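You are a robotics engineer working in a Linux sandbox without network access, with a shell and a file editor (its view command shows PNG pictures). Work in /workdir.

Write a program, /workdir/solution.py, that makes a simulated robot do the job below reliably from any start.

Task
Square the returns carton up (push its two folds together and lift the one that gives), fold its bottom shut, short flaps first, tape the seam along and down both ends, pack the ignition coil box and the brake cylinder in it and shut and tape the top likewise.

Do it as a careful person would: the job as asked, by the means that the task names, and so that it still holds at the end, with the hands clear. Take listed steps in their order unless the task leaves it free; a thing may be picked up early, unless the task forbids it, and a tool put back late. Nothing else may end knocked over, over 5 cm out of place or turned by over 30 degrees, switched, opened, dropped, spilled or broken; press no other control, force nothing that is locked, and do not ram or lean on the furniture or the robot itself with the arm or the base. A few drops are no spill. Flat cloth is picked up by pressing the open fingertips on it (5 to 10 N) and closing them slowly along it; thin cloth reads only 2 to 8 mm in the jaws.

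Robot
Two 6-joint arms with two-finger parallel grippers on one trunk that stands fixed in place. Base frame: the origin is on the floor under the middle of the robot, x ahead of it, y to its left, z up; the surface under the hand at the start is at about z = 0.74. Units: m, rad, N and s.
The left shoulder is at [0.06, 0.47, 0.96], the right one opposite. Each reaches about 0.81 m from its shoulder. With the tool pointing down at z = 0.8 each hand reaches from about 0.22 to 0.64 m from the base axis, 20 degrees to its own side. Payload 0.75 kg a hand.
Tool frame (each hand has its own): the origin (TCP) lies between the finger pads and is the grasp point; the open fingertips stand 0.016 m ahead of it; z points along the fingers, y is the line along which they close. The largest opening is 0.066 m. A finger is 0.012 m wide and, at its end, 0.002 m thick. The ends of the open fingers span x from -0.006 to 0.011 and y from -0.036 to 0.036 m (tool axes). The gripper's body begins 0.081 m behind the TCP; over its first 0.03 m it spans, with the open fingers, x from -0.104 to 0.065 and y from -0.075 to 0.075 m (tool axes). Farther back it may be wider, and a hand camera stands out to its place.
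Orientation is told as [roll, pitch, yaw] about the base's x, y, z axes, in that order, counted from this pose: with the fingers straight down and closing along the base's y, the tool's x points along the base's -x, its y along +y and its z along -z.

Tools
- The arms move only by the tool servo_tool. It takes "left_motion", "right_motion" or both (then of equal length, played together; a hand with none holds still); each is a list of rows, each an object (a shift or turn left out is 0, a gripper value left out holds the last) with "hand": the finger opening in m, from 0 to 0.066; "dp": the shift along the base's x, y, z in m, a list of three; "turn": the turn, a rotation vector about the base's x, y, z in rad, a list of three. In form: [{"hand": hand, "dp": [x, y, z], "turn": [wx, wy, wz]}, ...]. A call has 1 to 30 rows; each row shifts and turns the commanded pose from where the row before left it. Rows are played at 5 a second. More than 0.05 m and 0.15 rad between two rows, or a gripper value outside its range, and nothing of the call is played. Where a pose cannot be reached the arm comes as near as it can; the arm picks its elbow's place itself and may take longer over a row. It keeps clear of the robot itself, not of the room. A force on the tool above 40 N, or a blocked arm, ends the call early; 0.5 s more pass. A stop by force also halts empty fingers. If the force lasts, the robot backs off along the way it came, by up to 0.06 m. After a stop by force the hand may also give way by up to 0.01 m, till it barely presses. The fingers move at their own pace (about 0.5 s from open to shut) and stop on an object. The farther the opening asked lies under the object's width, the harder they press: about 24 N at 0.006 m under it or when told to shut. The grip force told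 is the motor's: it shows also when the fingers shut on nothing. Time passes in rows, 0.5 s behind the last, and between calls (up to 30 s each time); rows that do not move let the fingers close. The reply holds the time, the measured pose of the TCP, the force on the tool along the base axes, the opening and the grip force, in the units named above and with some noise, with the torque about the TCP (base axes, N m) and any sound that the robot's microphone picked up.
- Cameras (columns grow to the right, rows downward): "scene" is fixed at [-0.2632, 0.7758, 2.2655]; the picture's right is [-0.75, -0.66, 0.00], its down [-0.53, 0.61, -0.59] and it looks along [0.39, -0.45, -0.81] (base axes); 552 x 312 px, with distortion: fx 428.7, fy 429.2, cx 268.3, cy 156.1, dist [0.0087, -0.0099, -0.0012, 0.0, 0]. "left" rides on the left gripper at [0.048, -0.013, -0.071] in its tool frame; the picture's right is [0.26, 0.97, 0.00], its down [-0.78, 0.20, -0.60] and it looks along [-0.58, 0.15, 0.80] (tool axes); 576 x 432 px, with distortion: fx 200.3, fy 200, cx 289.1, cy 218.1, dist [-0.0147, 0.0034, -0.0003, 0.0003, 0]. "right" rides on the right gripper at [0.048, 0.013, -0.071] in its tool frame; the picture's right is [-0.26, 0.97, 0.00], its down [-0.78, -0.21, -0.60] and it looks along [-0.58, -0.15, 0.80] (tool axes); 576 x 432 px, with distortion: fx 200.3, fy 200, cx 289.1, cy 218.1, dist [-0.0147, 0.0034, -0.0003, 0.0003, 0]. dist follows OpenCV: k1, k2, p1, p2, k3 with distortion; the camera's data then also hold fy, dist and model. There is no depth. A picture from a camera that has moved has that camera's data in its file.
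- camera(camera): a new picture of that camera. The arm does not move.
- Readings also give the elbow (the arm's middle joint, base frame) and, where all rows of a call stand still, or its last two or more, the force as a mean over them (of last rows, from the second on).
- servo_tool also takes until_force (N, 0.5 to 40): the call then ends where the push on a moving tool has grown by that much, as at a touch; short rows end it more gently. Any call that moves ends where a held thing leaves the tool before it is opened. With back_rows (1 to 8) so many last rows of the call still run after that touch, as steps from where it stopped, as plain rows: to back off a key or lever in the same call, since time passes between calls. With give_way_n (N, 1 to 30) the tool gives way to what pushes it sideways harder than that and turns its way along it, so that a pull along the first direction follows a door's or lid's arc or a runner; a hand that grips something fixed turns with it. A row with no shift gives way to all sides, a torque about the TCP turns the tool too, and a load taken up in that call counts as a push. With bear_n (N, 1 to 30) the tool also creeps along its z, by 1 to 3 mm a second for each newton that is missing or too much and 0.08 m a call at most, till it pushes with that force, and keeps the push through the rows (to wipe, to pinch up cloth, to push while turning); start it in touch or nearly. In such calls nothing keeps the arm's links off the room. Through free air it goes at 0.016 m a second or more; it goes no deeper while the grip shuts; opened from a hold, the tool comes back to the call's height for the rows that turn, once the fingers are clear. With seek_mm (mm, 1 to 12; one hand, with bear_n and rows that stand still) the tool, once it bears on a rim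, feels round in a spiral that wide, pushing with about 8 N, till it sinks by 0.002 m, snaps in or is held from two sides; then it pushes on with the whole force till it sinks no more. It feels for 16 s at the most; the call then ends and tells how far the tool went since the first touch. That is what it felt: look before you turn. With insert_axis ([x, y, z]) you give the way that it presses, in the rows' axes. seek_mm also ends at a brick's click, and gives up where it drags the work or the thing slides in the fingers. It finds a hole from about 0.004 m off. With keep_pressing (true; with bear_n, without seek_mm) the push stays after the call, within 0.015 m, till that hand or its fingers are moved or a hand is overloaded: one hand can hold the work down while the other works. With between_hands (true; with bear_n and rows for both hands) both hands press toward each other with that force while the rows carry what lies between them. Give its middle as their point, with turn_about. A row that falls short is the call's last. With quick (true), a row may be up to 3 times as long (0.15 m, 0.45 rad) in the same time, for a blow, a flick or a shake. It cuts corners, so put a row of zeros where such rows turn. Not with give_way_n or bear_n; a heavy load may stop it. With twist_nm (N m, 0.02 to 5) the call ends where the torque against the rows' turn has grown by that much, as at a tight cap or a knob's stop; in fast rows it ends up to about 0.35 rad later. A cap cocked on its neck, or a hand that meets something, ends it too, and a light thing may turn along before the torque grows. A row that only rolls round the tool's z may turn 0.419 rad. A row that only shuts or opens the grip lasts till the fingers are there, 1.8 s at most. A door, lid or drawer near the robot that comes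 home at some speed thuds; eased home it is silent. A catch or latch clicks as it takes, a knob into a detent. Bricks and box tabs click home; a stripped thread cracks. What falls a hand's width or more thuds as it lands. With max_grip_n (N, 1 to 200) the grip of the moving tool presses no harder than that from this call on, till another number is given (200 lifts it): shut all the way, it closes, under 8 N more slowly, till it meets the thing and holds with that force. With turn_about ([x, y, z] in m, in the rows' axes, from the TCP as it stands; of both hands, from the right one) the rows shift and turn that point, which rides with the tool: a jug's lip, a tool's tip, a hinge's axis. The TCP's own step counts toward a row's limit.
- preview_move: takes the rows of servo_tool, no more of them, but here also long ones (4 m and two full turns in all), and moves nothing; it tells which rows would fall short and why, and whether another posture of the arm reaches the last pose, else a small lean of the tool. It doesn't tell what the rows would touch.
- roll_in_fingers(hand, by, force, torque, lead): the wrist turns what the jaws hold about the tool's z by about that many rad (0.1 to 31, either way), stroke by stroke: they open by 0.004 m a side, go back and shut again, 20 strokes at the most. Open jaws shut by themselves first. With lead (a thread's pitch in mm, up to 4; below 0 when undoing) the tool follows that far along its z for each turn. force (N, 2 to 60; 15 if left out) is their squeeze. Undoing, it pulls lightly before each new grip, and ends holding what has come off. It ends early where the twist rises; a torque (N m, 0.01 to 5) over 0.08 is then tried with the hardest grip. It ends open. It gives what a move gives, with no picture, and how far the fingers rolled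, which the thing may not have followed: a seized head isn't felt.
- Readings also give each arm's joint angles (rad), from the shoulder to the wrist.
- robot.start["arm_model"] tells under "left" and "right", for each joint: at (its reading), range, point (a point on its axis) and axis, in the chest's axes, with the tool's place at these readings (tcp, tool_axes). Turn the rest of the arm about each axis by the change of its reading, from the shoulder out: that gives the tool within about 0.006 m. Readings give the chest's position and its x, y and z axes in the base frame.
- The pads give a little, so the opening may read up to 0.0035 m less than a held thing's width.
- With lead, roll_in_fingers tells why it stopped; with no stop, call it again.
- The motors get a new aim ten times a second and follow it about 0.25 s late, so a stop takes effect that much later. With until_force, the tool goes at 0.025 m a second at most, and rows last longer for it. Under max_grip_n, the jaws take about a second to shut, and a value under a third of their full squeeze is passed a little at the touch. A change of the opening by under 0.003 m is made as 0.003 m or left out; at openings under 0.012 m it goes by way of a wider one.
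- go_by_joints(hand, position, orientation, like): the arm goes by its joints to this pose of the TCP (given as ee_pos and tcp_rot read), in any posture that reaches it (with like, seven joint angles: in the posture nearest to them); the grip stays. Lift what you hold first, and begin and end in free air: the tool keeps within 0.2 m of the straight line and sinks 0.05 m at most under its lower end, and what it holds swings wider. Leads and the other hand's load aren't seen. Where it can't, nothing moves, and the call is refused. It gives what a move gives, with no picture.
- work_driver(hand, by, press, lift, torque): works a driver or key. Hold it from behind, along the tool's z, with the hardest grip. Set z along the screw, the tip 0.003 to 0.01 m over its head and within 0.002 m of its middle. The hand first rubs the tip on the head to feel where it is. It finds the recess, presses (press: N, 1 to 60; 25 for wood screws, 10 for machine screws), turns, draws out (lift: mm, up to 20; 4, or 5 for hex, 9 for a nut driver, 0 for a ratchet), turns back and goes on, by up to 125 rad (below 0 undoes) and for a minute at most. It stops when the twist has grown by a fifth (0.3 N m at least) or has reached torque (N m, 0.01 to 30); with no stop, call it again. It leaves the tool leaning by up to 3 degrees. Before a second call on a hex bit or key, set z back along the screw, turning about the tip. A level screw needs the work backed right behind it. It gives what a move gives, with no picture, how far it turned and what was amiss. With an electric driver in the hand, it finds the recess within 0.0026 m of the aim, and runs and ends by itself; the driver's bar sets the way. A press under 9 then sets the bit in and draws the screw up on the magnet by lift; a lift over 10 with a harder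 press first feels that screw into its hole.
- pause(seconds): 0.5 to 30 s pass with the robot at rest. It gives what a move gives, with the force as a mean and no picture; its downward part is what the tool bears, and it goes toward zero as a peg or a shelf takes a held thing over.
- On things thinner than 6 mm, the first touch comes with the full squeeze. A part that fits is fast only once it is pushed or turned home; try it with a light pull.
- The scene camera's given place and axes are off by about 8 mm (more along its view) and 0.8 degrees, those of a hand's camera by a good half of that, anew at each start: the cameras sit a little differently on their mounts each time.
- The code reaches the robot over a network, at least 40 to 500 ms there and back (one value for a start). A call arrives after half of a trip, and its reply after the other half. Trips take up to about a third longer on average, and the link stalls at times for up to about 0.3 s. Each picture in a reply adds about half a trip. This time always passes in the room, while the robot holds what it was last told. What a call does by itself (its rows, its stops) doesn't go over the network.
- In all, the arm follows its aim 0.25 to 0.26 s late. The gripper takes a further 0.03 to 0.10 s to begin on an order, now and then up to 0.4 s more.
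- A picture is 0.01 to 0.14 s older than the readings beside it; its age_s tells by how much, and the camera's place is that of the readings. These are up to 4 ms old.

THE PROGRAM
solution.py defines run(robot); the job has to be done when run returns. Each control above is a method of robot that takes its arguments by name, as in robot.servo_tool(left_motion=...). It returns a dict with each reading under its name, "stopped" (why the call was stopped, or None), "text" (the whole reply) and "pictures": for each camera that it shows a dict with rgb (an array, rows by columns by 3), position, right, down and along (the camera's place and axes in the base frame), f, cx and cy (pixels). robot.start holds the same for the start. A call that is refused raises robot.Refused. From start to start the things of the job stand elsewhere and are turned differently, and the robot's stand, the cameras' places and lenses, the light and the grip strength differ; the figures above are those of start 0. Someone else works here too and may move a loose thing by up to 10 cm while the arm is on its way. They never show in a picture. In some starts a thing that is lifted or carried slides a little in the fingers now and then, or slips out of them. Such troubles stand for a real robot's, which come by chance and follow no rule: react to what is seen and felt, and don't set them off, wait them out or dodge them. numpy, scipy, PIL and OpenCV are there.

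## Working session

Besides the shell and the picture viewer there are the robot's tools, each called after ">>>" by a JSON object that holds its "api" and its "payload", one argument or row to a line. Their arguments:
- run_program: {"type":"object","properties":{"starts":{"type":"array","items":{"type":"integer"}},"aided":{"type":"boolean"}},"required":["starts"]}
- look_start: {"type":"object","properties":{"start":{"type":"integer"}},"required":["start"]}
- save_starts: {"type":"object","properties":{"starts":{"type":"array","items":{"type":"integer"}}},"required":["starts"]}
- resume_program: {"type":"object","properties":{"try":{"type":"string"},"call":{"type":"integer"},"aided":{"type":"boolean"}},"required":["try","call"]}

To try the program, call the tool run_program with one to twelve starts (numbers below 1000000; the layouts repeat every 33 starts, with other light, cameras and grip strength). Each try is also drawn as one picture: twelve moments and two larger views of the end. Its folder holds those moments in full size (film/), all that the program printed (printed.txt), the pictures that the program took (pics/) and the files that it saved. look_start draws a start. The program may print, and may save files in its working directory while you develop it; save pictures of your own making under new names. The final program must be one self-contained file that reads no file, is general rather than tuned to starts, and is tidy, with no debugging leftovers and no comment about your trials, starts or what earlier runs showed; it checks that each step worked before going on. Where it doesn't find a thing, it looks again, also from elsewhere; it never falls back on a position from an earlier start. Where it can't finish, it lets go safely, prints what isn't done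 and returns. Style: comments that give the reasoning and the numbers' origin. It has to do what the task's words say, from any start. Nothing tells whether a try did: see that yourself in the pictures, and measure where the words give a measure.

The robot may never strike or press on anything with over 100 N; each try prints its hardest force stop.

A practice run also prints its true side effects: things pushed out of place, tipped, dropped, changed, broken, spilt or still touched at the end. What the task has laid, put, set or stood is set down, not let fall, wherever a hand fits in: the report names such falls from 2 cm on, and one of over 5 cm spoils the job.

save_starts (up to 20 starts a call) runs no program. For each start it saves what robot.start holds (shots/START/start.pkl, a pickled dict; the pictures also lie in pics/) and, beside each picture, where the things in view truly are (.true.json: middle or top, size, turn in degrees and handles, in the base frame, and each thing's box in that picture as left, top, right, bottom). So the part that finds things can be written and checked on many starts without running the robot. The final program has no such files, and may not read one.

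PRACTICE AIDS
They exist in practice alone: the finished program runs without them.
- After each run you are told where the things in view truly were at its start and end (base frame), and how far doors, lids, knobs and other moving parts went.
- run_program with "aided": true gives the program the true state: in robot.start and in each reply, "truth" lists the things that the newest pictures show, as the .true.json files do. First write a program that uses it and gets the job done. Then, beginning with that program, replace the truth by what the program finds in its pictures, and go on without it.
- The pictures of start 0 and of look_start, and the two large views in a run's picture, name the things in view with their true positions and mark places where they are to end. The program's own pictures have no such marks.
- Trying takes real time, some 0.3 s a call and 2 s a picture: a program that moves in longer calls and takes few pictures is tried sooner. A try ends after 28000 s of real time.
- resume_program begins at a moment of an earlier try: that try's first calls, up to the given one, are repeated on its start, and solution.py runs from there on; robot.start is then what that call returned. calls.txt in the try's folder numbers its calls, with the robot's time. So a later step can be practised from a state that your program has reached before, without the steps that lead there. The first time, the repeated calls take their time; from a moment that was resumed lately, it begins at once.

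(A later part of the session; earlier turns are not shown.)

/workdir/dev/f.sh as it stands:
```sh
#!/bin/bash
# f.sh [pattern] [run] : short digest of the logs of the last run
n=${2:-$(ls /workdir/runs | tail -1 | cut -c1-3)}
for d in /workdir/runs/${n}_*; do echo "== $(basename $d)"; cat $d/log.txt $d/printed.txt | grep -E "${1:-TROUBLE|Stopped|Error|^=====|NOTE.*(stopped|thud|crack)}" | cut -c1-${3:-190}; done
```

>>> {"api": "run_program", "payload": {
  "starts": [1,2,3,4,5,7],
  "aided": true
}}

```text
start 1: the program ran to its end; ended at 1654 s after 736 calls; force stops 0; side effects: none; picture: runs/094_start1/film.png
truly, at the start (base frame, m): returns carton middle [0.323, -0.015, 0.742], turned -65.0 degrees; ignition coil box middle [0.54, 0.191, 0.767], turned -119.0 degrees; returns carton inside top [0.283, -0.034, 0.828], turned -65.0 degrees; brake cylinder middle [0.342, 0.187, 0.763], turned -175.0 degrees; returns carton back wall middle [0.396, -0.169, 0.752], turned to 178.0 degrees (shut 90.0, open 0.0); returns carton back bottom flap middle [0.311, -0.209, 0.752], turned to 0.0 degrees (shut 90.0, open 0.0); returns carton front bottom flap middle [0.238, -0.055, 0.742], turned to 0.0 degrees (shut 90.0, open 0.0); returns carton back top flap middle [0.481, -0.128, 0.752], turned to 0.0 degrees (shut 90.0, open 0.0); returns carton left wall middle [0.308, 0.017, 0.749], turned to 2.0 degrees (shut 90.0, open 0.0); returns carton left bottom flap middle [0.227, -0.022, 0.749], turned to 0.0 degrees (shut 90.0, open 0.0); returns carton front top flap middle [0.408, 0.025, 0.742], turned to 0.0 degrees (shut 90.0, open 0.0); returns carton left top flap middle [0.389, 0.055, 0.749], turned to 0.0 degrees (shut 90.0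, open 0.0); carton leaflet middle [0.687, -0.186, 0.873], turned -98.0 degrees
truly, at the end (base frame, m): returns carton middle [0.487, -0.178, 0.792], turned -81.0 degrees; returns carton right top flap middle [0.414, -0.269, 0.836], turned to 94.3 degrees (shut 90.0, open 0.0); returns carton right wall middle [0.421, -0.312, 0.792], turned to 90.5 degrees (shut 90.0, open 0.0); returns carton back top flap middle [0.358, -0.198, 0.843], turned to 90.5 degrees (shut 90.0, open 0.0); returns carton front top flap middle [0.444, -0.185, 0.843], turned to 90.4 degrees (shut 90.0, open 0.0); returns carton back wall middle [0.315, -0.205, 0.792], turned to 89.5 degrees (shut 90.0, open 0.0); returns carton left top flap middle [0.387, -0.114, 0.836], turned to 94.8 degrees (shut 90.0, open 0.0); red tape gun middle [0.457, -0.671, 0.769], turned 11.0 degrees
truly, parts that move: returns carton back wall turns from 90 (shut) to 0 (open) degrees: 178 at the start, 45 to 178 on the way, 89.5 at the end; returns carton back bottom flap turns from 90 (shut) to 0 (open) degrees: 0 at the start, 0 to 90.4 on the way, 90 at the end; returns carton front bottom flap turns from 90 (shut) to 0 (open) degrees: 0 at the start, 0 to 90.5 on the way, 90 at the end; returns carton back top flap turns from 90 (shut) to 0 (open) degrees: 0 at the start, -43.3 to 90.6 on the way, 90.5 at the end; returns carton left wall turns from 90 (shut) to 0 (open) degrees: 2 at the start, 2 to 135 on the way, 90.5 at the end; returns carton left bottom flap turns from 90 (shut) to 0 (open) degrees: 0 at the start, 0 to 153.2 on the way, 89.7 at the end; returns carton front top flap turns from 90 (shut) to 0 (open) degrees: 0 at the start, -46.9 to 90.5 on the way, 90.4 at the end; returns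 carton left top flap turns from 90 (shut) to 0 (open) degrees: 0 at the start, 0 to 154.3 on the way, 94.8 at the end

start 2: the program ran to its end; ended at 1012 s after 402 calls; force stops 0; side effects: returns gun is still touched; returns gun does not stay where it was left; picture: runs/094_start2/film.png
truly, at the start (base frame, m): ignition coil box middle [0.499, 0.161, 0.767], turned -40.0 degrees; returns carton inside top [0.268, -0.162, 0.828], turned -71.0 degrees; brake cylinder middle [0.626, 0.211, 0.763], turned 146.0 degrees; returns carton front top flap middle [0.399, -0.117, 0.742], turned to 0.0 degrees (shut 90.0, open 0.0); returns carton left top flap middle [0.384, -0.085, 0.749], turned to 0.0 degrees (shut 90.0, open 0.0); returns carton left wall middle [0.299, -0.115, 0.749], turned to 2.0 degrees (shut 90.0, open 0.0); returns carton back top flap middle [0.454, -0.278, 0.752], turned to 0.0 degrees (shut 90.0, open 0.0); returns carton back wall middle [0.365, -0.308, 0.752], turned to 178.0 degrees (shut 90.0, open 0.0); returns carton front bottom flap middle [0.221, -0.178, 0.742], turned to 0.0 degrees (shut 90.0, open 0.0); returns carton left bottom flap middle [0.214, -0.144, 0.749], turned to 0.0 degrees (shut 90.0, open 0.0); returns carton back bottom flap middle [0.277, -0.339, 0.752], turned to 0.0 degrees (shut 90.0, open 0.0); carton leaflet middle [0.65, -0.244, 0.873], turned -77.0 degrees
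truly, at the end (base frame, m): returns carton middle [0.242, -0.213, 0.876], turned -82.0 degrees; ignition coil box middle [0.482, 0.261, 0.767], turned 91.0 degrees; returns carton inside top [0.328, -0.201, 0.921], turned -82.0 degrees; brake cylinder middle [0.626, 0.211, 0.763], turned 146.0 degrees; red tape gun middle [0.718, -0.675, 0.939], turned -19.0 degrees
truly, parts that move: returns carton front top flap turns from 90 (shut) to 0 (open) degrees: 0 at the start, -0.7 to 2.3 on the way, -0.2 at the end; returns carton left top flap turns from 90 (shut) to 0 (open) degrees: 0 at the start, 0 to 0 on the way, 0 at the end; returns carton left wall turns from 90 (shut) to 0 (open) degrees: 2 at the start, 2 to 135 on the way, 91.3 at the end; returns carton back top flap turns from 90 (shut) to 0 (open) degrees: 0 at the start, -1.5 to 1.5 on the way, 1 at the end; returns carton back wall turns from 90 (shut) to 0 (open) degrees: 178 at the start, 45 to 178 on the way, 88.7 at the end; returns carton front bottom flap turns from 90 (shut) to 0 (open) degrees: 0 at the start, -0.6 to 90.5 on the way, 90.5 at the end; returns carton left bottom flap turns from 90 (shut) to 0 (open) degrees: 0 at the start, 0 to 153.8 on the way, 93.6 at the end; returns carton back bottom flap turns from 90 (shut) to 0 (open) degrees: 0 at the start, -0.8 to 90.6 on the way, 90.4 at the end
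Stopped, since the right hand cannot reach [ 0.59 -0.65  0.98]. Not done: shutting and taping the bottom, turning it upright, spreading the top flaps, packing the brake cylinder, packing the ignition coil box, shutting and taping the top

start 3: the program ran to its end; ended at 1377 s after 603 calls; force stops 0; side effects: none; picture: runs/094_start3/film.png
truly, at the start (base frame, m): ignition coil box middle [0.704, 0.193, 0.767], turned -130.0 degrees; returns carton inside top [0.321, -0.162, 0.828], turned -94.0 degrees; brake cylinder middle [0.317, 0.132, 0.763], turned -172.0 degrees; returns carton left wall middle [0.368, -0.13, 0.749], turned to 2.0 degrees (shut 90.0, open 0.0); returns carton back wall middle [0.353, -0.335, 0.752], turned to 178.0 degrees (shut 90.0, open 0.0); returns carton front bottom flap middle [0.272, -0.159, 0.742], turned to 0.0 degrees (shut 90.0, open 0.0); returns carton left bottom flap middle [0.278, -0.124, 0.749], turned to 0.0 degrees (shut 90.0, open 0.0); returns carton back bottom flap middle [0.26, -0.328, 0.752], turned to 0.0 degrees (shut 90.0, open 0.0); returns carton front top flap middle [0.459, -0.172, 0.742], turned to 0.0 degrees (shut 90.0, open 0.0); returns carton left top flap middle [0.458, -0.137, 0.749], turned to 0.0 degrees (shut 90.0, open 0.0); returns carton back top flap middle [0.447, -0.342, 0.752], turned to 0.0 degrees (shut 90.0, open 0.0); carton leaflet middle [0.726, -0.273, 0.873], turned -89.0 degrees
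truly, at the end (base frame, m): returns carton middle [0.429, -0.003, 0.792], turned -92.0 degrees; ignition coil box middle [0.726, 0.162, 0.767], turned -160.0 degrees; brake cylinder middle [0.338, -0.043, 0.775], turned 179.0 degrees; returns carton right top flap middle [0.344, -0.122, 0.887], turned to -0.0 degrees (shut 90.0, open 0.0); returns carton left wall middle [0.346, 0.121, 0.797], turned to 89.8 degrees (shut 90.0, open 0.0); returns carton right wall middle [0.339, -0.122, 0.797], turned to 89.8 degrees (shut 90.0, open 0.0)
truly, parts that move: returns carton left wall turns from 90 (shut) to 0 (open) degrees: 2 at the start, 2 to 135 on the way, 89.8 at the end; returns carton back wall turns from 90 (shut) to 0 (open) degrees: 178 at the start, 45 to 178 on the way, 90.2 at the end; returns carton front bottom flap turns from 90 (shut) to 0 (open) degrees: 0 at the start, 0 to 90.6 on the way, 90.2 at the end; returns carton left bottom flap turns from 90 (shut) to 0 (open) degrees: 0 at the start, 0 to 156.1 on the way, 90.9 at the end; returns carton back bottom flap turns from 90 (shut) to 0 (open) degrees: 0 at the start, 0 to 90.6 on the way, 86.9 at the end; returns carton front top flap turns from 90 (shut) to 0 (open) degrees: 0 at the start, -37.4 to 2.6 on the way, -19.6 at the end; returns carton left top flap turns from 90 (shut) to 0 (open) degrees: 0 at the start, 0 to 0 on the way, 0 at the end; returns carton back top flap turns from 90 (shut) to 0 (open) degrees: 0 at the start, -52.1 to 1.8 on the way, -28.8 at the end
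Stopped, since the ignition coil box is out of reach. Not done: packing the ignition coil box, shutting and taping the top

start 4: the program ran to its end; ended at 1774 s after 773 calls; force stops 0; side effects: none; picture: runs/094_start4/film.png
truly, at the start (base frame, m): ignition coil box middle [0.608, 0.241, 0.767], turned 120.0 degrees; returns carton inside top [0.372, -0.168, 0.828], turned -111.0 degrees; brake cylinder middle [0.375, 0.157, 0.763], turned 0.0 degrees; returns carton left bottom flap middle [0.342, -0.119, 0.749], turned to 0.0 degrees (shut 90.0, open 0.0); returns carton front bottom flap middle [0.326, -0.151, 0.742], turned to 0.0 degrees (shut 90.0, open 0.0); returns carton left wall middle [0.426, -0.151, 0.749], turned to 2.0 degrees (shut 90.0, open 0.0); returns carton back bottom flap middle [0.266, -0.31, 0.752], turned to 0.0 degrees (shut 90.0, open 0.0); returns carton back wall middle [0.353, -0.343, 0.752], turned to 178.0 degrees (shut 90.0, open 0.0); returns carton left top flap middle [0.51, -0.183, 0.749], turned to 0.0 degrees (shut 90.0, open 0.0); returns carton front top flap middle [0.501, -0.218, 0.742], turned to 0.0 degrees (shut 90.0, open 0.0); returns carton back top flap middle [0.441, -0.376, 0.752], turned to 0.0 degrees (shut 90.0, open 0.0)
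truly, at the end (base frame, m): returns carton middle [0.477, -0.177, 0.792], turned -84.0 degrees; returns carton right top flap middle [0.398, -0.265, 0.835], turned to 95.1 degrees (shut 90.0, open 0.0); returns carton right wall middle [0.403, -0.308, 0.792], turned to 89.1 degrees (shut 90.0, open 0.0); returns carton back top flap middle [0.348, -0.192, 0.843], turned to 90.5 degrees (shut 90.0, open 0.0); returns carton front top flap middle [0.434, -0.181, 0.843], turned to 90.4 degrees (shut 90.0, open 0.0); returns carton back wall middle [0.305, -0.196, 0.792], turned to 90.9 degrees (shut 90.0, open 0.0); returns carton left top flap middle [0.384, -0.108, 0.836], turned to 94.5 degrees (shut 90.0, open 0.0)
truly, parts that move: returns carton left bottom flap turns from 90 (shut) to 0 (open) degrees: 0 at the start, 0 to 160.5 on the way, 89.7 at the end; returns carton front bottom flap turns from 90 (shut) to 0 (open) degrees: 0 at the start, 0 to 90.7 on the way, 90 at the end; returns carton left wall turns from 90 (shut) to 0 (open) degrees: 2 at the start, 2 to 135 on the way, 89.1 at the end; returns carton back bottom flap turns from 90 (shut) to 0 (open) degrees: 0 at the start, -0.1 to 90.7 on the way, 90 at the end; returns carton back wall turns from 90 (shut) to 0 (open) degrees: 178 at the start, 45 to 178 on the way, 90.9 at the end; returns carton left top flap turns from 90 (shut) to 0 (open) degrees: 0 at the start, 0 to 155.6 on the way, 94.5 at the end; returns carton front top flap turns from 90 (shut) to 0 (open) degrees: 0 at the start, -44.6 to 90.5 on the way, 90.4 at the end; returns carton back top flap turns from 90 (shut) to 0 (open) degrees: 0 at the start, -39.6 to 90.6 on the way, 90.5 at the end

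start 5: the program ran to its end; ended at 847 s after 381 calls; force stops 0; side effects: none; picture: runs/094_start5/film.png
truly, at the start (base frame, m): returns carton middle [0.324, -0.128, 0.742], turned -95.0 degrees; ignition coil box middle [0.553, 0.152, 0.767], turned -76.0 degrees; returns carton inside top [0.28, -0.124, 0.828], turned -95.0 degrees; brake cylinder middle [0.297, 0.09, 0.763], turned -83.0 degrees; returns carton left wall middle [0.327, -0.093, 0.749], turned to 2.0 degrees (shut 90.0, open 0.0); returns carton front top flap middle [0.418, -0.136, 0.742], turned to 0.0 degrees (shut 90.0, open 0.0); returns carton back top flap middle [0.403, -0.306, 0.752], turned to 0.0 degrees (shut 90.0, open 0.0); returns carton left top flap middle [0.417, -0.101, 0.749], turned to 0.0 degrees (shut 90.0, open 0.0); returns carton back wall middle [0.309, -0.297, 0.752], turned to 178.0 degrees (shut 90.0, open 0.0); returns carton left bottom flap middle [0.238, -0.085, 0.749], turned to 0.0 degrees (shut 90.0, open 0.0); returns carton right top flap middle [0.396, -0.34, 0.745], turned to -0.0 degrees (shut 90.0, open 0.0); returns carton right wall middle [0.306, -0.333, 0.745], turned to 2.0 degrees (shut 90.0, open 0.0); returns carton front bottom flap middle [0.231, -0.12, 0.742], turned to 0.0 degrees (shut 90.0, open 0.0); returns carton back bottom flap middle [0.216, -0.289, 0.752], turned to 0.0 degrees (shut 90.0, open 0.0); returns carton right bottom flap middle [0.217, -0.324, 0.745], turned to -0.0 degrees (shut 90.0, open 0.0); carton leaflet middle [0.695, -0.247, 0.873], turned -90.0 degrees
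truly, at the end (base frame, m): returns carton middle [0.235, -0.221, 0.876], turned -84.0 degrees; ignition coil box middle [0.553, 0.152, 0.767], turned -76.0 degrees; returns carton inside top [0.321, -0.212, 0.921], turned -84.0 degrees; returns carton right bottom flap middle [0.331, -0.291, 0.918], turned to 96.6 degrees (shut 90.0, open 0.0); returns carton right wall middle [0.335, -0.334, 0.876], turned to 89.2 degrees (shut 90.0, open 0.0); returns carton back bottom flap middle [0.374, -0.208, 0.953], turned to 53.4 degrees (shut 90.0, open 0.0); returns carton front bottom flap middle [0.27, -0.217, 0.953], turned to 53.3 degrees (shut 90.0, open 0.0); returns carton back wall middle [0.408, -0.204, 0.876], turned to 90.8 degrees (shut 90.0, open 0.0); returns carton right top flap middle [0.335, -0.334, 0.787], turned to -0.0 degrees (shut 90.0, open 0.0); returns carton left bottom flap middle [0.313, -0.135, 0.921], turned to 93.4 degrees (shut 90.0, open 0.0); returns carton back top flap middle [0.408, -0.204, 0.783], turned to 0.1 degrees (shut 90.0, open 0.0); returns carton front top flap middle [0.236, -0.221, 0.783], turned to 0.6 degrees (shut 90.0, open 0.0); returns carton left wall middle [0.309, -0.092, 0.876], turned to 89.2 degrees (shut 90.0, open 0.0); returns carton left top flap middle [0.309, -0.092, 0.787], turned to 0.0 degrees (shut 90.0, open 0.0)
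truly, parts that move: returns carton left wall turns from 90 (shut) to 0 (open) degrees: 2 at the start, 2 to 135 on the way, 89.2 at the end; returns carton front top flap turns from 90 (shut) to 0 (open) degrees: 0 at the start, -0.2 to 2.4 on the way, 0.6 at the end; returns carton back top flap turns from 90 (shut) to 0 (open) degrees: 0 at the start, -1.8 to 0.8 on the way, 0.1 at the end; returns carton left top flap turns from 90 (shut) to 0 (open) degrees: 0 at the start, 0 to 0 on the way, 0 at the end; returns carton back wall turns from 90 (shut) to 0 (open) degrees: 178 at the start, 45 to 178 on the way, 90.8 at the end; returns carton left bottom flap turns from 90 (shut) to 0 (open) degrees: 0 at the start, 0 to 154.1 on the way, 93.4 at the end; returns carton right top flap turns from 90 (shut) to 0 (open) degrees: -0 at the start, -0 to -0 on the way, -0 at the end; returns carton right wall turns from 90 (shut) to 0 (open) degrees: 2 at the start, 2 to 135 on the way, 89.2 at the end
Stopped, since it does not come out right. Not done: shutting and taping the bottom, turning it upright, spreading the top flaps, packing the brake cylinder, packing the ignition coil box, shutting and taping the top

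start 7: the program ran to its end; ended at 2076 s after 904 calls; force stops 1, the hardest at 40 N; side effects: none; picture: runs/094_start7/film.png
truly, at the start (base frame, m): ignition coil box middle [0.473, 0.193, 0.767], turned -48.0 degrees; returns carton inside top [0.354, -0.112, 0.828], turned -108.0 degrees; brake cylinder middle [0.341, 0.281, 0.763], turned -71.0 degrees; returns carton left bottom flap middle [0.322, -0.065, 0.749], turned to 0.0 degrees (shut 90.0, open 0.0); returns carton front bottom flap middle [0.307, -0.097, 0.742], turned to 0.0 degrees (shut 90.0, open 0.0); returns carton left wall middle [0.407, -0.092, 0.749], turned to 2.0 degrees (shut 90.0, open 0.0); returns carton back bottom flap middle [0.255, -0.258, 0.752], turned to 0.0 degrees (shut 90.0, open 0.0); returns carton back wall middle [0.344, -0.287, 0.752], turned to 178.0 degrees (shut 90.0, open 0.0); returns carton left top flap middle [0.493, -0.12, 0.749], turned to 0.0 degrees (shut 90.0, open 0.0); returns carton front top flap middle [0.486, -0.155, 0.742], turned to 0.0 degrees (shut 90.0, open 0.0); returns carton back top flap middle [0.434, -0.316, 0.752], turned to 0.0 degrees (shut 90.0, open 0.0)
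truly, at the end (base frame, m): returns carton middle [0.428, -0.042, 0.792], turned -96.0 degrees; ignition coil box middle [0.356, -0.022, 0.773], turned -5.0 degrees; returns carton right wall middle [0.33, -0.153, 0.792], turned to 90.6 degrees (shut 90.0, open 0.0); returns carton right top flap middle [0.335, -0.11, 0.835], turned to 96.1 degrees (shut 90.0, open 0.0); returns carton left wall middle [0.354, 0.089, 0.792], turned to 90.6 degrees (shut 90.0, open 0.0)
truly, parts that move: returns carton left bottom flap turns from 90 (shut) to 0 (open) degrees: 0 at the start, 0 to 154.1 on the way, 89.7 at the end; returns carton front bottom flap turns from 90 (shut) to 0 (open) degrees: 0 at the start, 0 to 90.7 on the way, 90 at the end; returns carton left wall turns from 90 (shut) to 0 (open) degrees: 2 at the start, 2 to 135 on the way, 90.6 at the end; returns carton back bottom flap turns from 90 (shut) to 0 (open) degrees: 0 at the start, -0.2 to 90.7 on the way, 90 at the end; returns carton back wall turns from 90 (shut) to 0 (open) degrees: 178 at the start, 45 to 178 on the way, 89.4 at the end; returns carton left top flap turns from 90 (shut) to 0 (open) degrees: 0 at the start, 0 to 159.3 on the way, 96.8 at the end; returns carton front top flap turns from 90 (shut) to 0 (open) degrees: 0 at the start, -46.5 to 90.6 on the way, 53.5 at the end; returns carton back top flap turns from 90 (shut) to 0 (open) degrees: 0 at the start, -41.7 to 90.6 on the way, 53.5 at the end
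Stopped, since the right hand cannot reach [ 0.33 -0.21  0.82]. Not done: shutting and taping the top
```

```bash
cd /workdir/dev
./f.sh 'TROUBLE|NOTE.*(stopped|thud|crack|reach)|see_grasp|  gun ' 094 130 | grep -v see_grasp | awk '/^==/{c=0} {if(c++<14)print}'
```

```text
== 094_start1
   gun   p34.9 s-0.1 tip 6,-2,-1 w22.0 roller 20,-74,119 th73
   gun   p34.3 s-1.7 tip 7,-2,-1 w22.0 roller 12,-78,119 th74
   gun   p35.0 s-0.4 tip 9,-2,3 w22.0 roller 15,-76,122 th73
   gun   p35.5 s-1.2 tip 10,-2,3 w22.0 roller 10,-77,119 th73
== 094_start2
   gun   p19.7 s-0.1 tip 9,3,-3 w21.8 roller 83,-83,134 th72
   gun   p41.7 s0.4 tip 11,4,-4 w21.8 roller -7,-78,118 th72
   gun   p40.1 s-0.9 tip 10,4,-3 w21.8 roller 12,-81,120 th73
!! TROUBLE return_gun the right hand cannot reach [ 0.59 -0.65  0.98]
!! TROUBLE return_gun the right hand cannot reach [ 0.59 -0.65  0.98]
!! TROUBLE return_gun the right hand cannot reach [ 0.59 -0.65  0.98]
== 094_start3
!! TROUBLE clear_table the brake cylinder is not between the fingers
   gun   p36.6 s-0.2 tip 6,-1,10 w21.8 roller 1,-75,114 th73
   gun   p35.7 s-1.0 tip 6,-1,9 w21.8 roller -2,-79,121 th73
!! TROUBLE pack the left hand cannot reach [0.74 0.21 0.8 ]
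!! TROUBLE pack the ignition coil box is out of reach
!! TROUBLE pack the ignition coil box is out of reach
!! TROUBLE pack the ignition coil box is out of reach
== 094_start4
   gun   p17.5 s0.0 tip 8,-4,8 w21.8 roller 77,-77,131 th72
   gun   p39.1 s0.9 tip 4,-3,9 w21.8 roller -10,-66,114 th72
   gun   p38.7 s-0.5 tip 4,-3,9 w21.8 roller 4,-74,118 th73
   gun   p40.2 s0.5 tip 7,-4,15 w21.8 roller -16,-70,119 th72
   gun   p40.5 s-1.6 tip 5,-4,15 w21.8 roller 2,-81,118 th74
== 094_start5
   gun   p11.0 s0.1 tip 10,5,-8 w21.7 roller 113,-89,148 th72
   gun   p52.7 s0.4 tip 11,6,-8 w21.7 roller -45,-82,123 th72
   gun   p30.5 s0.3 tip 10,5,-8 w21.7 roller 43,-81,121 th72
   gun   p53.2 s0.6 tip 11,5,-8 w21.7 roller -46,-80,123 th72
   gun   p29.7 s0.6 tip 9,6,-8 w21.7 roller 47,-78,122 th71
== 094_start7
  NOTE #115 ['stopped in row 6 (left hand): the held thing left the tool'] w 0,0
!! TROUBLE clear_table a move was cut short (stopped in row 6 (left hand): the held thing left the tool; the commanded pose is now
  NOTE #136 ['stopped in row 8 (left hand): the held thing left the tool'] w 0,0
!! TROUBLE clear_table a move was cut short (stopped in row 8 (left hand): the held thing left the tool; the commanded pose is now
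   gun   p17.9 s-0.2 tip 18,5,16 w21.6 roller 64,-82,133 th72
   gun   p42.1 s-0.1 tip 6,4,18 w21.6 roller -31,-78,113 th73
   gun   p41.7 s-0.2 tip 5,5,17 w21.6 roller 0,-83,118 th73
  NOTE #502 ['heard: thud', 'stopped in row 22 (right hand): the held thing left the tool'] w 0,0
!! TROUBLE return_gun a move was cut short (stopped in row 22 (right hand): the held thing left the tool; the commanded pose is no
  NOTE #699 ['stopped in row 7 (left hand): the held thing left the tool'] w 26,0
  NOTE #807 ['stopped in row 2 (left hand): the force on the tool passed its limit at 40 N'] w 0,0
!! TROUBLE crease_flaps a move was cut short (stopped in row 2 (left hand): the force on the tool passed its limit at 40 N (the re
!! TROUBLE place_for_taping the right hand cannot reach [ 0.33 -0.21  0.82]
```

```bash
cd /workdir/runs; for s in 1 2 3 4 5 7; do echo "$s: $(grep see_grasp 094_start$s/log.txt | sed 's/  see_grasp //; s/  */ /g' | tr '\n' ' ') $(grep model 094_start$s/log.txt | grep 'true c(' | tail -1 | sed 's/ y.*true//; s/ y.*//')"; done; grep -E 'take_gun|tilt_gun|hang_gun|put_gun' 094_start7/loud.txt | cut -c1-135 | sed 's/ready_gun>//; s/ roller.*//' | awk 'NR>3 && NR<30' | grep -v settle; grep -E '^#50[0-3] ' 094_start7/loud.txt | cut -c1-140
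```

```text
1: [36.6 -4.1 -7. -0.2] 0.78 [36.3 -3.2 -6.8 -1.2] 0.74 [36.8 -1.4 -2.4 0.1] 0.68 [36.8 -0.7 -2.6 -1. ] 0.66     model  c(398,-194,790) c(401,-192,792)
2: [19.5 -2.4 -1.6 0.6] 0.67 [40.5 -1.1 -5.1 0.3] 0.72 [39.9 -2.4 -5. -0.5] 0.73     model  c(322,-199,874) c(326,-201,876)
3: [35.8 -6.3 -2. -0.1] 0.68 [34.1 -7.6 -1.1 -0.5] 0.63     model  c(349,2,794) c(342,-1,797)
4: [19.1 -6.9 -1.9 0.8] 0.62 [40.9 -3.9 -5.6 0.8] 0.76 [41.4 -4.4 -6.3 -0.5] 0.76 [42.1 -2.2 0.3 1. ] 0.71 [41.7 -3.8 1. -0.8] 0.72     model  c(398,-192,790) c(391,-187,792)
5: [ 7.9 -5.9 -3.8 0. ] 0.63 [ 50. -1.9 -11.8 0.7] 0.67 [27.2 -3.4 -6.2 1. ] 0.48 [ 51.5 -1.8 -13.6 0.7] 0.69 [25.7 -3.9 -5.7 0.8] 0.5     model  c(322,-212,874) c(322,-213,876)
7: [17.5 -0.3 7.2 0.3] 0.61 [43.1 -5.2 2.6 0.2] 0.67 [42.9 -5.6 0.6 -0.6] 0.7     model  c(348,-27,789) c(342,-32,792)
#423 take_gun R(650,-585,787) e2,-4,10 F1,-1,2 w50 b: t:
#424 take_gun R(651,-584,786) e2,-3,9 F-7,1,8 w22 b: t:
#425 take_gun R(646,-582,890) e-2,-1,-7 F4,-1,-9 w22 p-37.2 s-0.8 tip 21,11,9 w21.6
#426 tilt_gun R(501,-580,1061) e1,0,1 F9,-2,-3 w22 p-16.9 s-0.6 tip 23,7,14 w21.6
#427 tilt_gun R(501,-582,1077) e1,-2,1 F9,-2,-1 w22 p-6.9 s-0.3 tip 22,8,16 w21.6
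#428 tilt_gun R(501,-582,1121) e1,-2,2 F8,-3,-1 w22 p2.4 s-0.4 tip 22,7,16 w21.8
#429 tilt_gun R(502,-584,1171) e2,-4,-2 F4,-1,-6 w22 p17.7 s-0.1 tip 21,7,17 w21.6
#430 tilt_gun R(501,-584,1172) e1,-4,-1 F3,-2,-5 w22 p17.9 s-0.6 tip 20,7,17 w21.6
#437 tilt_gun R(501,-582,1060) e1,-2,0 F0,1,-2 w22 p18.2 s-0.1 tip 15,7,19 w21.6
#438 tilt_gun R(500,-583,1096) e0,-3,-2 F8,-2,-1 w22 p17.8 s-0.0 tip 18,6,18 w21.6
#439 tilt_gun R(501,-583,1184) e1,-3,-2 F2,-1,-7 w22 p17.6 s-0.5 tip 21,6,17 w21.6
#440 tilt_gun R(502,-583,1264) e2,-3,-2 F4,-1,-5 w22 p42.3 s-0.2 tip 17,6,18 w21.6
#441 tilt_gun R(502,-583,1265) e2,-3,-1 F3,-1,-4 w22 p41.7 s-0.4 tip 18,7,18 w21.6
#501 put_gun_back>hang_gun R(400,-608,1083) e0,2,3 F-7,3,-8 w22 p15.2 s0.5 tip -6,6,17 w21.8
#502 return_gun>put_gun_back R(655,-590,1079) e0,0,0 F5,0,2 w0 p-42.4 s-49.4 tip 175,4,301 w0.0
#537 take_gun>travel R(644,-434,867) e0,3,0 F1,0,2 w49 b(417,-193,876) W90.7 b:l94,r98,f91,b90 t:b2
#538 return_gun>take_gun R(643,-436,822) e-1,1,0 F1,0,3 w49 b(417,-193,876) W90.7 b:r98,f91,b90 t:b2
#544 return_gun>take_gun R(646,-437,785) e1,0,8 F0,1,2 w49 b(417,-193,876) W90.7 b:r98,f91,b90 t:r0,b2
#545 return_gun>take_gun R(647,-438,785) e2,-1,8 F-2,1,10 w22 b(417,-193,876) W90.7 b:r98,f91,b90 t:r0,b2
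#500 park>travel L(350,420,1091) e0,0,1 F6,-2,2 w0 b:r98,f91,b90 t:
#501 put_gun_back>hang_gun R(400,-608,1083) e0,2,3 F-7,3,-8 w22 p15.2 s0.5 tip -6,6,17 w21.8 roller -154,-421,-45 th83
#502 return_gun>put_gun_back R(655,-590,1079) e0,0,0 F5,0,2 w0 p-42.4 s-49.4 tip 175,4,301 w0.0 roller 260,-514,-155 th-177
#503 retreat>retreat L(349,420,1091) e0,0,1 F-1,0,-3 w0 b: t:
```

```bash
cd /workdir; wc -l src/*.py; cat src/p7_gun.py
```

```text
  357 src/p1_arm.py
  280 src/p2_eye.py
  159 src/p3_things.py
  251 src/p4_place.py
  198 src/p5_tube.py
   85 src/p6_flaps.py
  220 src/p7_gun.py
  142 src/p8_parts.py
  178 src/p9_job.py
 1870 total


# ---------------------------------------------------------------------------------------------- the tape gun

def held(grasp):
    """The gun's frame in the tool's axes. It pivots about the line of the jaws (0: along the fingers), may lie
    shifted along its x and z, and has about 6 degrees of swing either way between the fingers."""
    pivot, x, z, swing = grasp
    R = about(Y, pivot) @ frame(-X, Z) @ about(Z, swing)
    return -R @ V(x, 0, z), R


# Only with the gun pivoted this far does the arm reach both end walls.
PIVOT = 39

# Ways of the roller's middle: y and z from the middle of the top, the slope of the handle, the push in y and z, and
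# the swing that this push gives the gun. The roller touches the top at z = 0.014 and the end walls at y = 0.136;
# tape sticks from about 5 N on. The push is taken off before each corner, or the roller would jump there.
TACK = [(-.075, .03, 72, 0, 0, 0), (-.075, .014, 72, 0, -9, 0), (-.11, .014, 72, -2, -9, 3), (-.143, .014, 72, 0, 0, 0),
        (-.141, -.012, 72, 0, 0, 0), (-.138, -.022, 72, 3, -3, 0)]
UP_LEFT_WALL = [(.136, -.04, 95, -6, 0, 8), (.136, -.022, 94, -6, 2, 8), (.136, -.005, 92, -6, 2, 8)]
HARDER = V(0, 0, 0, -1.5, 0, 1)
# The handle sinks on the way, since the blade would else meet the right edge and cut too soon.
ALONG_SEAM = [(.136, -.002, 88, -3, 2, 2), (.136, .016, 85, -2, 2, 2), (.126, .025, 80, -3, 1, 2), (.11, .023, 78, -3, 0, 2),
              (.11, .014, 78, -3, -9, 2), (.03, .014, 70, -3, -9, 3), (-.04, .014, 62, -3, -9, 5),
              (-.09, .014, 48, -3, -8, 6), (-.113, .014, 38, -3, -6, 6), (-.114, .015, 37, -2, -1, 1),
              (-.136, .018, 36, -1, 0, 0), (-.146, .006, 35, 0, 0, 0), (-.143, -.011, 35, 0, 0, 0)]
DOWN_RIGHT_WALL = [(-.137, -.011, 35, 5, 0, 0), (-.137, -.011, 35, 8, 0, -3), (-.137, -.011, 35, 10, 0, -6),
                   (-.137, -.03, 35, 10, -3, -6), (-.137, -.05, 35, 10, -3, -6)]


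class Gun(Flaps):

    tilt = PIVOT + 21

    def set_grasp(self, grasp):
        self.grasp, (p, R) = grasp, held(grasp)
        balls = V((-.04, 0, 0, .022), (.05, 0, 0, .03), (*ROLL, .058), (.19, -.015, 0, .035), (*ROLLER, .028))
        self.load[RIGHT] = np.c_[p + balls[:, :3] @ R.T, balls[:, 3]]
        self.nose[RIGHT], self.burden[RIGHT] = p + R @ ROLLER, (4.5 * Z, p + R @ V(.11, .01, 0))

    def see_grasp(self):
        """Measures how the gun sits, in its hand's own picture and in one taken by the other hand."""
        def solids(grasp):
            return placed(chain(self.pose(RIGHT), held(grasp)), GUN)

        self.travel(RIGHT, self.gun_at(-.075, .12, 72))
        p, R = chain(self.pose(RIGHT), held(self.grasp))
        views = [self.picture(RIGHT), self.look(LEFT, p + R @ ROLL, 80, 35, .25)]
        views[0].hidden, views[1].hidden = [], self.hiding(LEFT, loads=False)
        match = Match(views, self.gun.colours, 2)
        grasp, _ = match.best(solids, self.grasp, V(6, .01, .006, 4), V(24, 0, 0, 0))
        LOG('  see_grasp', np.round(grasp * V(1, 1e3, 1e3, 1), 1), round(match.covered(solids(grasp)).mean(), 2)); self.guntell()
        if match.covered(solids(grasp)).mean() < .3:
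            raise Trouble('the tape gun does not sit in the hand as it should')
        self.set_grasp(grasp * V(1, 1, 1, 0))

    def see_gun(self):
        self.see_thing(RIGHT, self.gun, [GUN_AREA, (V(.5, -.4, 0), (.3, .45, 180))], rolls=(0, 180))

    def take_gun(self):
        """Takes the handle from behind and above."""
        self.park(LEFT)
        self.see_gun()
        if self.gun_place is None:
            self.gun_place = self.gun.spot
        grasp = V(-65, .008, .008, 0) if self.gun.roll == 0 else V(65, .008, -.008, 0)
        pose = chain(self.gun.pose(), inverse(held(grasp)))
        self.travel(RIGHT, shifted(pose, Z * .09), .05)
        self.to({RIGHT: shifted(pose, Z * .045)}, .015, free=True)
        self.still_there(RIGHT, self.gun)
        self.settle([RIGHT])
        self.to({RIGHT: pose}, .01, free=True)
        self.grip({RIGHT: 0}, 5)
        if not .015 < self.width(RIGHT) < .027:  # the handle is 22 mm thick
            self.grip({RIGHT: .05})
            raise Trouble('the tape gun is not between the fingers')
        self.holding.add(RIGHT)
        del self.things[self.gun.name]
        self.by({RIGHT: Z * .12}, .012)
        self.set_grasp(V(-10, *grasp[1:]))

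    def hang_gun(self):
        """Leans the hand back, which undoes the pivoting."""
        self.through({RIGHT: [(V(.4, -.61, 1.08), about(Y, -lean) @ DOWN) for lean in (self.grasp[0], -20)]}, .012)
        self.set_grasp(V(10, 0, 0, 0))

    def tilt_gun(self):
        """The gun's weight pivots it in the jaws till it hangs within 15 to 41 degrees of straight down, by how
        hard they grip."""
        def pose(angle):
            return V(.5, -.58, np.interp(angle, (25, 40, 70, 90), (1.06, 1.08, 1.22, 1.3))), about(Y, -angle) @ DOWN

        for angle in np.linspace(max(25, self.grasp[0]), self.tilt, 4):
            self.to({RIGHT: pose(angle)}, .012)
        self.hold([RIGHT], 5)
        self.set_grasp(V(PIVOT, 0, -.008, 0))
        self.gun_aside()

    def gun_aside(self):
        self.travel(RIGHT, (V(.45, -.55, 1.15), about(Y, -self.grasp[0]) @ DOWN))

    def way_home(self):
        """Poses that lay the gun down: its front is drawn back over the table, 2 cm for each cm that the hand sinks,
        so that it cannot jam. Only once it lies flatter than 45 degrees does the hand rise upright."""
        shift = np.clip(.52 - norm(self.gun_place[:2] - self.arm[RIGHT].shoulder[:2]), -.14, .04)
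        places = (shift + .1, .33, 55), (shift + .1, .275, 55), (shift - .06, .19, 55), (shift / 2 - .03, .115, 44), (.004, .037, 25)
        return [chain(on_table(*self.gun_place), (V(x, 0, z), about(Y, -lean) @ DOWN)) for x, z, lean in places]

    def put_gun_back(self):
        self.hang_gun()
        self.through({RIGHT: self.way_home()[:2]}, .012, free=True)
        self.through({RIGHT: self.way_home()[2:]}, .008, push={RIGHT: 0 * Z})
        self.burden[RIGHT] = 0 * Z, 0 * Z
        self.settle([RIGHT], .003)
        self.by({RIGHT: -.008 * Z}, .004)
        self.let_go(RIGHT)
        self.grip({RIGHT: .05}, 4)
        self.by({RIGHT: Z * .09}, .015, free=True)
        self.gun.spot, self.gun.roll = self.gun_place, 0
        self.things[self.gun.name] = self.gun.box()

    def gun_at(self, y, z, slope, swing=0):
        """The tool's pose with the roller's middle here over the seam, and the handle rising at this slope."""
        R = frame(X, heading(90, -slope))
        grasp = self.grasp + V(0, 0, 0, swing)
        return chain(chain(self.top(), (V(0, y, z) - R @ ROLLER, R)), inverse(held(grasp)))

    def roll(self, rows, until=None):
        """Takes the roller along the rows, or till that sound: tape rips off the roll and snaps when it parts.
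        After a mishap the tape is torn off while the left hand still holds the carton down."""
        for y, z, slope, sideways, upward, swing in rows:
            self.heard = ''
            try:
                self.to({RIGHT: self.gun_at(y, z, slope, swing)}, .005, push={RIGHT: self.top()[1] @ V(0, sideways, upward)})
            except Trouble:
                self.press({LEFT: -15 * Z})
                self.fly((1.2 * y, z + .01, slope), (1.2 * y, .04, np.clip(slope, 60, 80)), (-.21, .08, 65))
                raise
            if until and until in self.heard:
                return True

    def fly(self, *places):
        self.through({RIGHT: [self.gun_at(*place) for place in places]}, .015, free=True)

    def lift_left(self):
        self.press({LEFT: -2 * Z})
        self.by({LEFT: V(0, .015, .06)}, .01, free=True)

    def tack(self):
        """A short piece of tape keeps the flaps shut, so that the left hand can leave the seam."""
        self.hold_flaps()
        self.fly((-.075, .04, 72))
        self.roll(TACK, until='snap')
        self.fly((-.16, 0, 72), (-.17, .08, 72))
        self.lift_left()

    def tape_seam(self):
        """One strip from 5 cm down the left wall over the top to 5 cm down the right wall, where the handle is
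        raised till the blade cuts."""
        self.anchor()
        self.fly((.1, .06, 76), (.16, .035, 80), (.16, -.04, 93))
        self.roll([(.138, -.04, 95, -3, 0, 2)])
        for more in np.arange(4)[:, None] * HARDER:
            if self.roll(UP_LEFT_WALL[:1] + more, until='rip'):
                break
        else:
            raise Trouble('the tape does not stick')
        self.roll([*(UP_LEFT_WALL[1:] + more), *ALONG_SEAM, *DOWN_RIGHT_WALL])
        self.roll([(-.137, -.05, slope, 9, 0, -6) for slope in (48, 55, 62)], until='snap')
        self.fly((-.15, -.05, 55), (-.19, -.02, 60), (-.21, .08, 65))
        self.lift_left()

    def reach_to_spare(self, spot, grasp=V(PIVOT, 0, -.008, 0)):
        """For taping the carton at this spot, and for carrying it there and away."""
        trial = copy.copy(self)
        trial.carton, trial.grasp = copy.deepcopy(self.carton), grasp
        trial.carton.state[[0, 1, 3]] = spot
        poses = [(RIGHT, trial.gun_at(*row[:3], row[5])) for row in [*(UP_LEFT_WALL + HARDER), *ALONG_SEAM, *DOWN_RIGHT_WALL][::2]]
        poses += [(RIGHT, trial.gun_at(.16, -.04, 93)), (LEFT, trial.on_seam(.08)), (LEFT, trial.on_near_flap(.04))]
        for out in (0, .05):
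            poses += end_holds(trial.carton.pose()[0], spot[2], 0, 12, out).items()
        return min(self.arm[h].spare(pose) for h, pose in poses)

    def taping_spot(self):
        """The spot on the table and before the leaflet that leaves the arms the most reach to spare."""
        room = stack([*DECK, *(box for box in self.things.values() if not self.in_carton(box[0]))])

        def score(spot):
            points, spare = outline_points((*on_table(*spot), V(EDGE, END, 0))), self.reach_to_spare(spot)
            if spare < 0:
                return spare
            holds = end_holds(V(*spot[:2], self.carton.state[2]), spot[2], 0, 12, .04)
            return min(spare, box_distance(points, room).min(), points[:, 0].min() + .02 - self.table.near_edge(),
                       self.gap(RIGHT, self.arm[RIGHT].joints(holds[RIGHT]), 0, room) + .015)

        spots = itertools.product(np.arange(.32, .41, .015), np.arange(-.21, -.15, .01), range(3, 19, 3))
        return max(map(np.array, spots), key=score)

    def tape_gaps(self):
        """The stretches with two neighbouring points where no picture shows tape on both sides of the middle. Tape
        is yellower than the board beside it, but not where it glares, hence the many directions."""
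        p, R = self.top()
        stretches = {'along the seam': (Z, [(0, y, .002) for y in np.linspace(-.115, .115, 24)])}
        for h, side in SIDE.items():
            stretches[f'down the {h} end'] = side * Y, [(0, side * END, -z) for z in (.012, .02, .028, .036)]
        taped = {name: np.zeros((2, len(points)), bool) for name, (_, points) in stretches.items()}
        for (turned, elevation, y), h in itertools.product(((95, 35, .1), (110, 65, .04), (40, 62, 0), (60, 40, .08)), SIDE):
            view = self.look(h, p + R @ Y * y * SIDE[h], 180 - turned * SIDE[h], elevation, .3)
            self.park(h)
            for name, (normal, points) in stretches.items():
                across = p + (V(*points) + V(-.05, -.008, .008, .05)[:, None, None] * X) @ R.T
                yellow, shown = view.at(view.yellow, across), view.at(view.gains(cardboard, 1), across) != 0
                if unit(view.pose[0] - across[1].mean(0)) @ R @ normal > .25:
                    taped[name] |= shown[1:3] & shown[::3] & (yellow[1:3] - yellow[::3] > .2)
            LOG('  tape', *(''.join('.:#'[int(b)] for b in t.sum(0)) for t in taped.values()))
            gaps = [name for name, found in taped.items() if not (found[:, 1:] | found[:, :-1]).all()]
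            if not gaps:
                break
        return gaps
```

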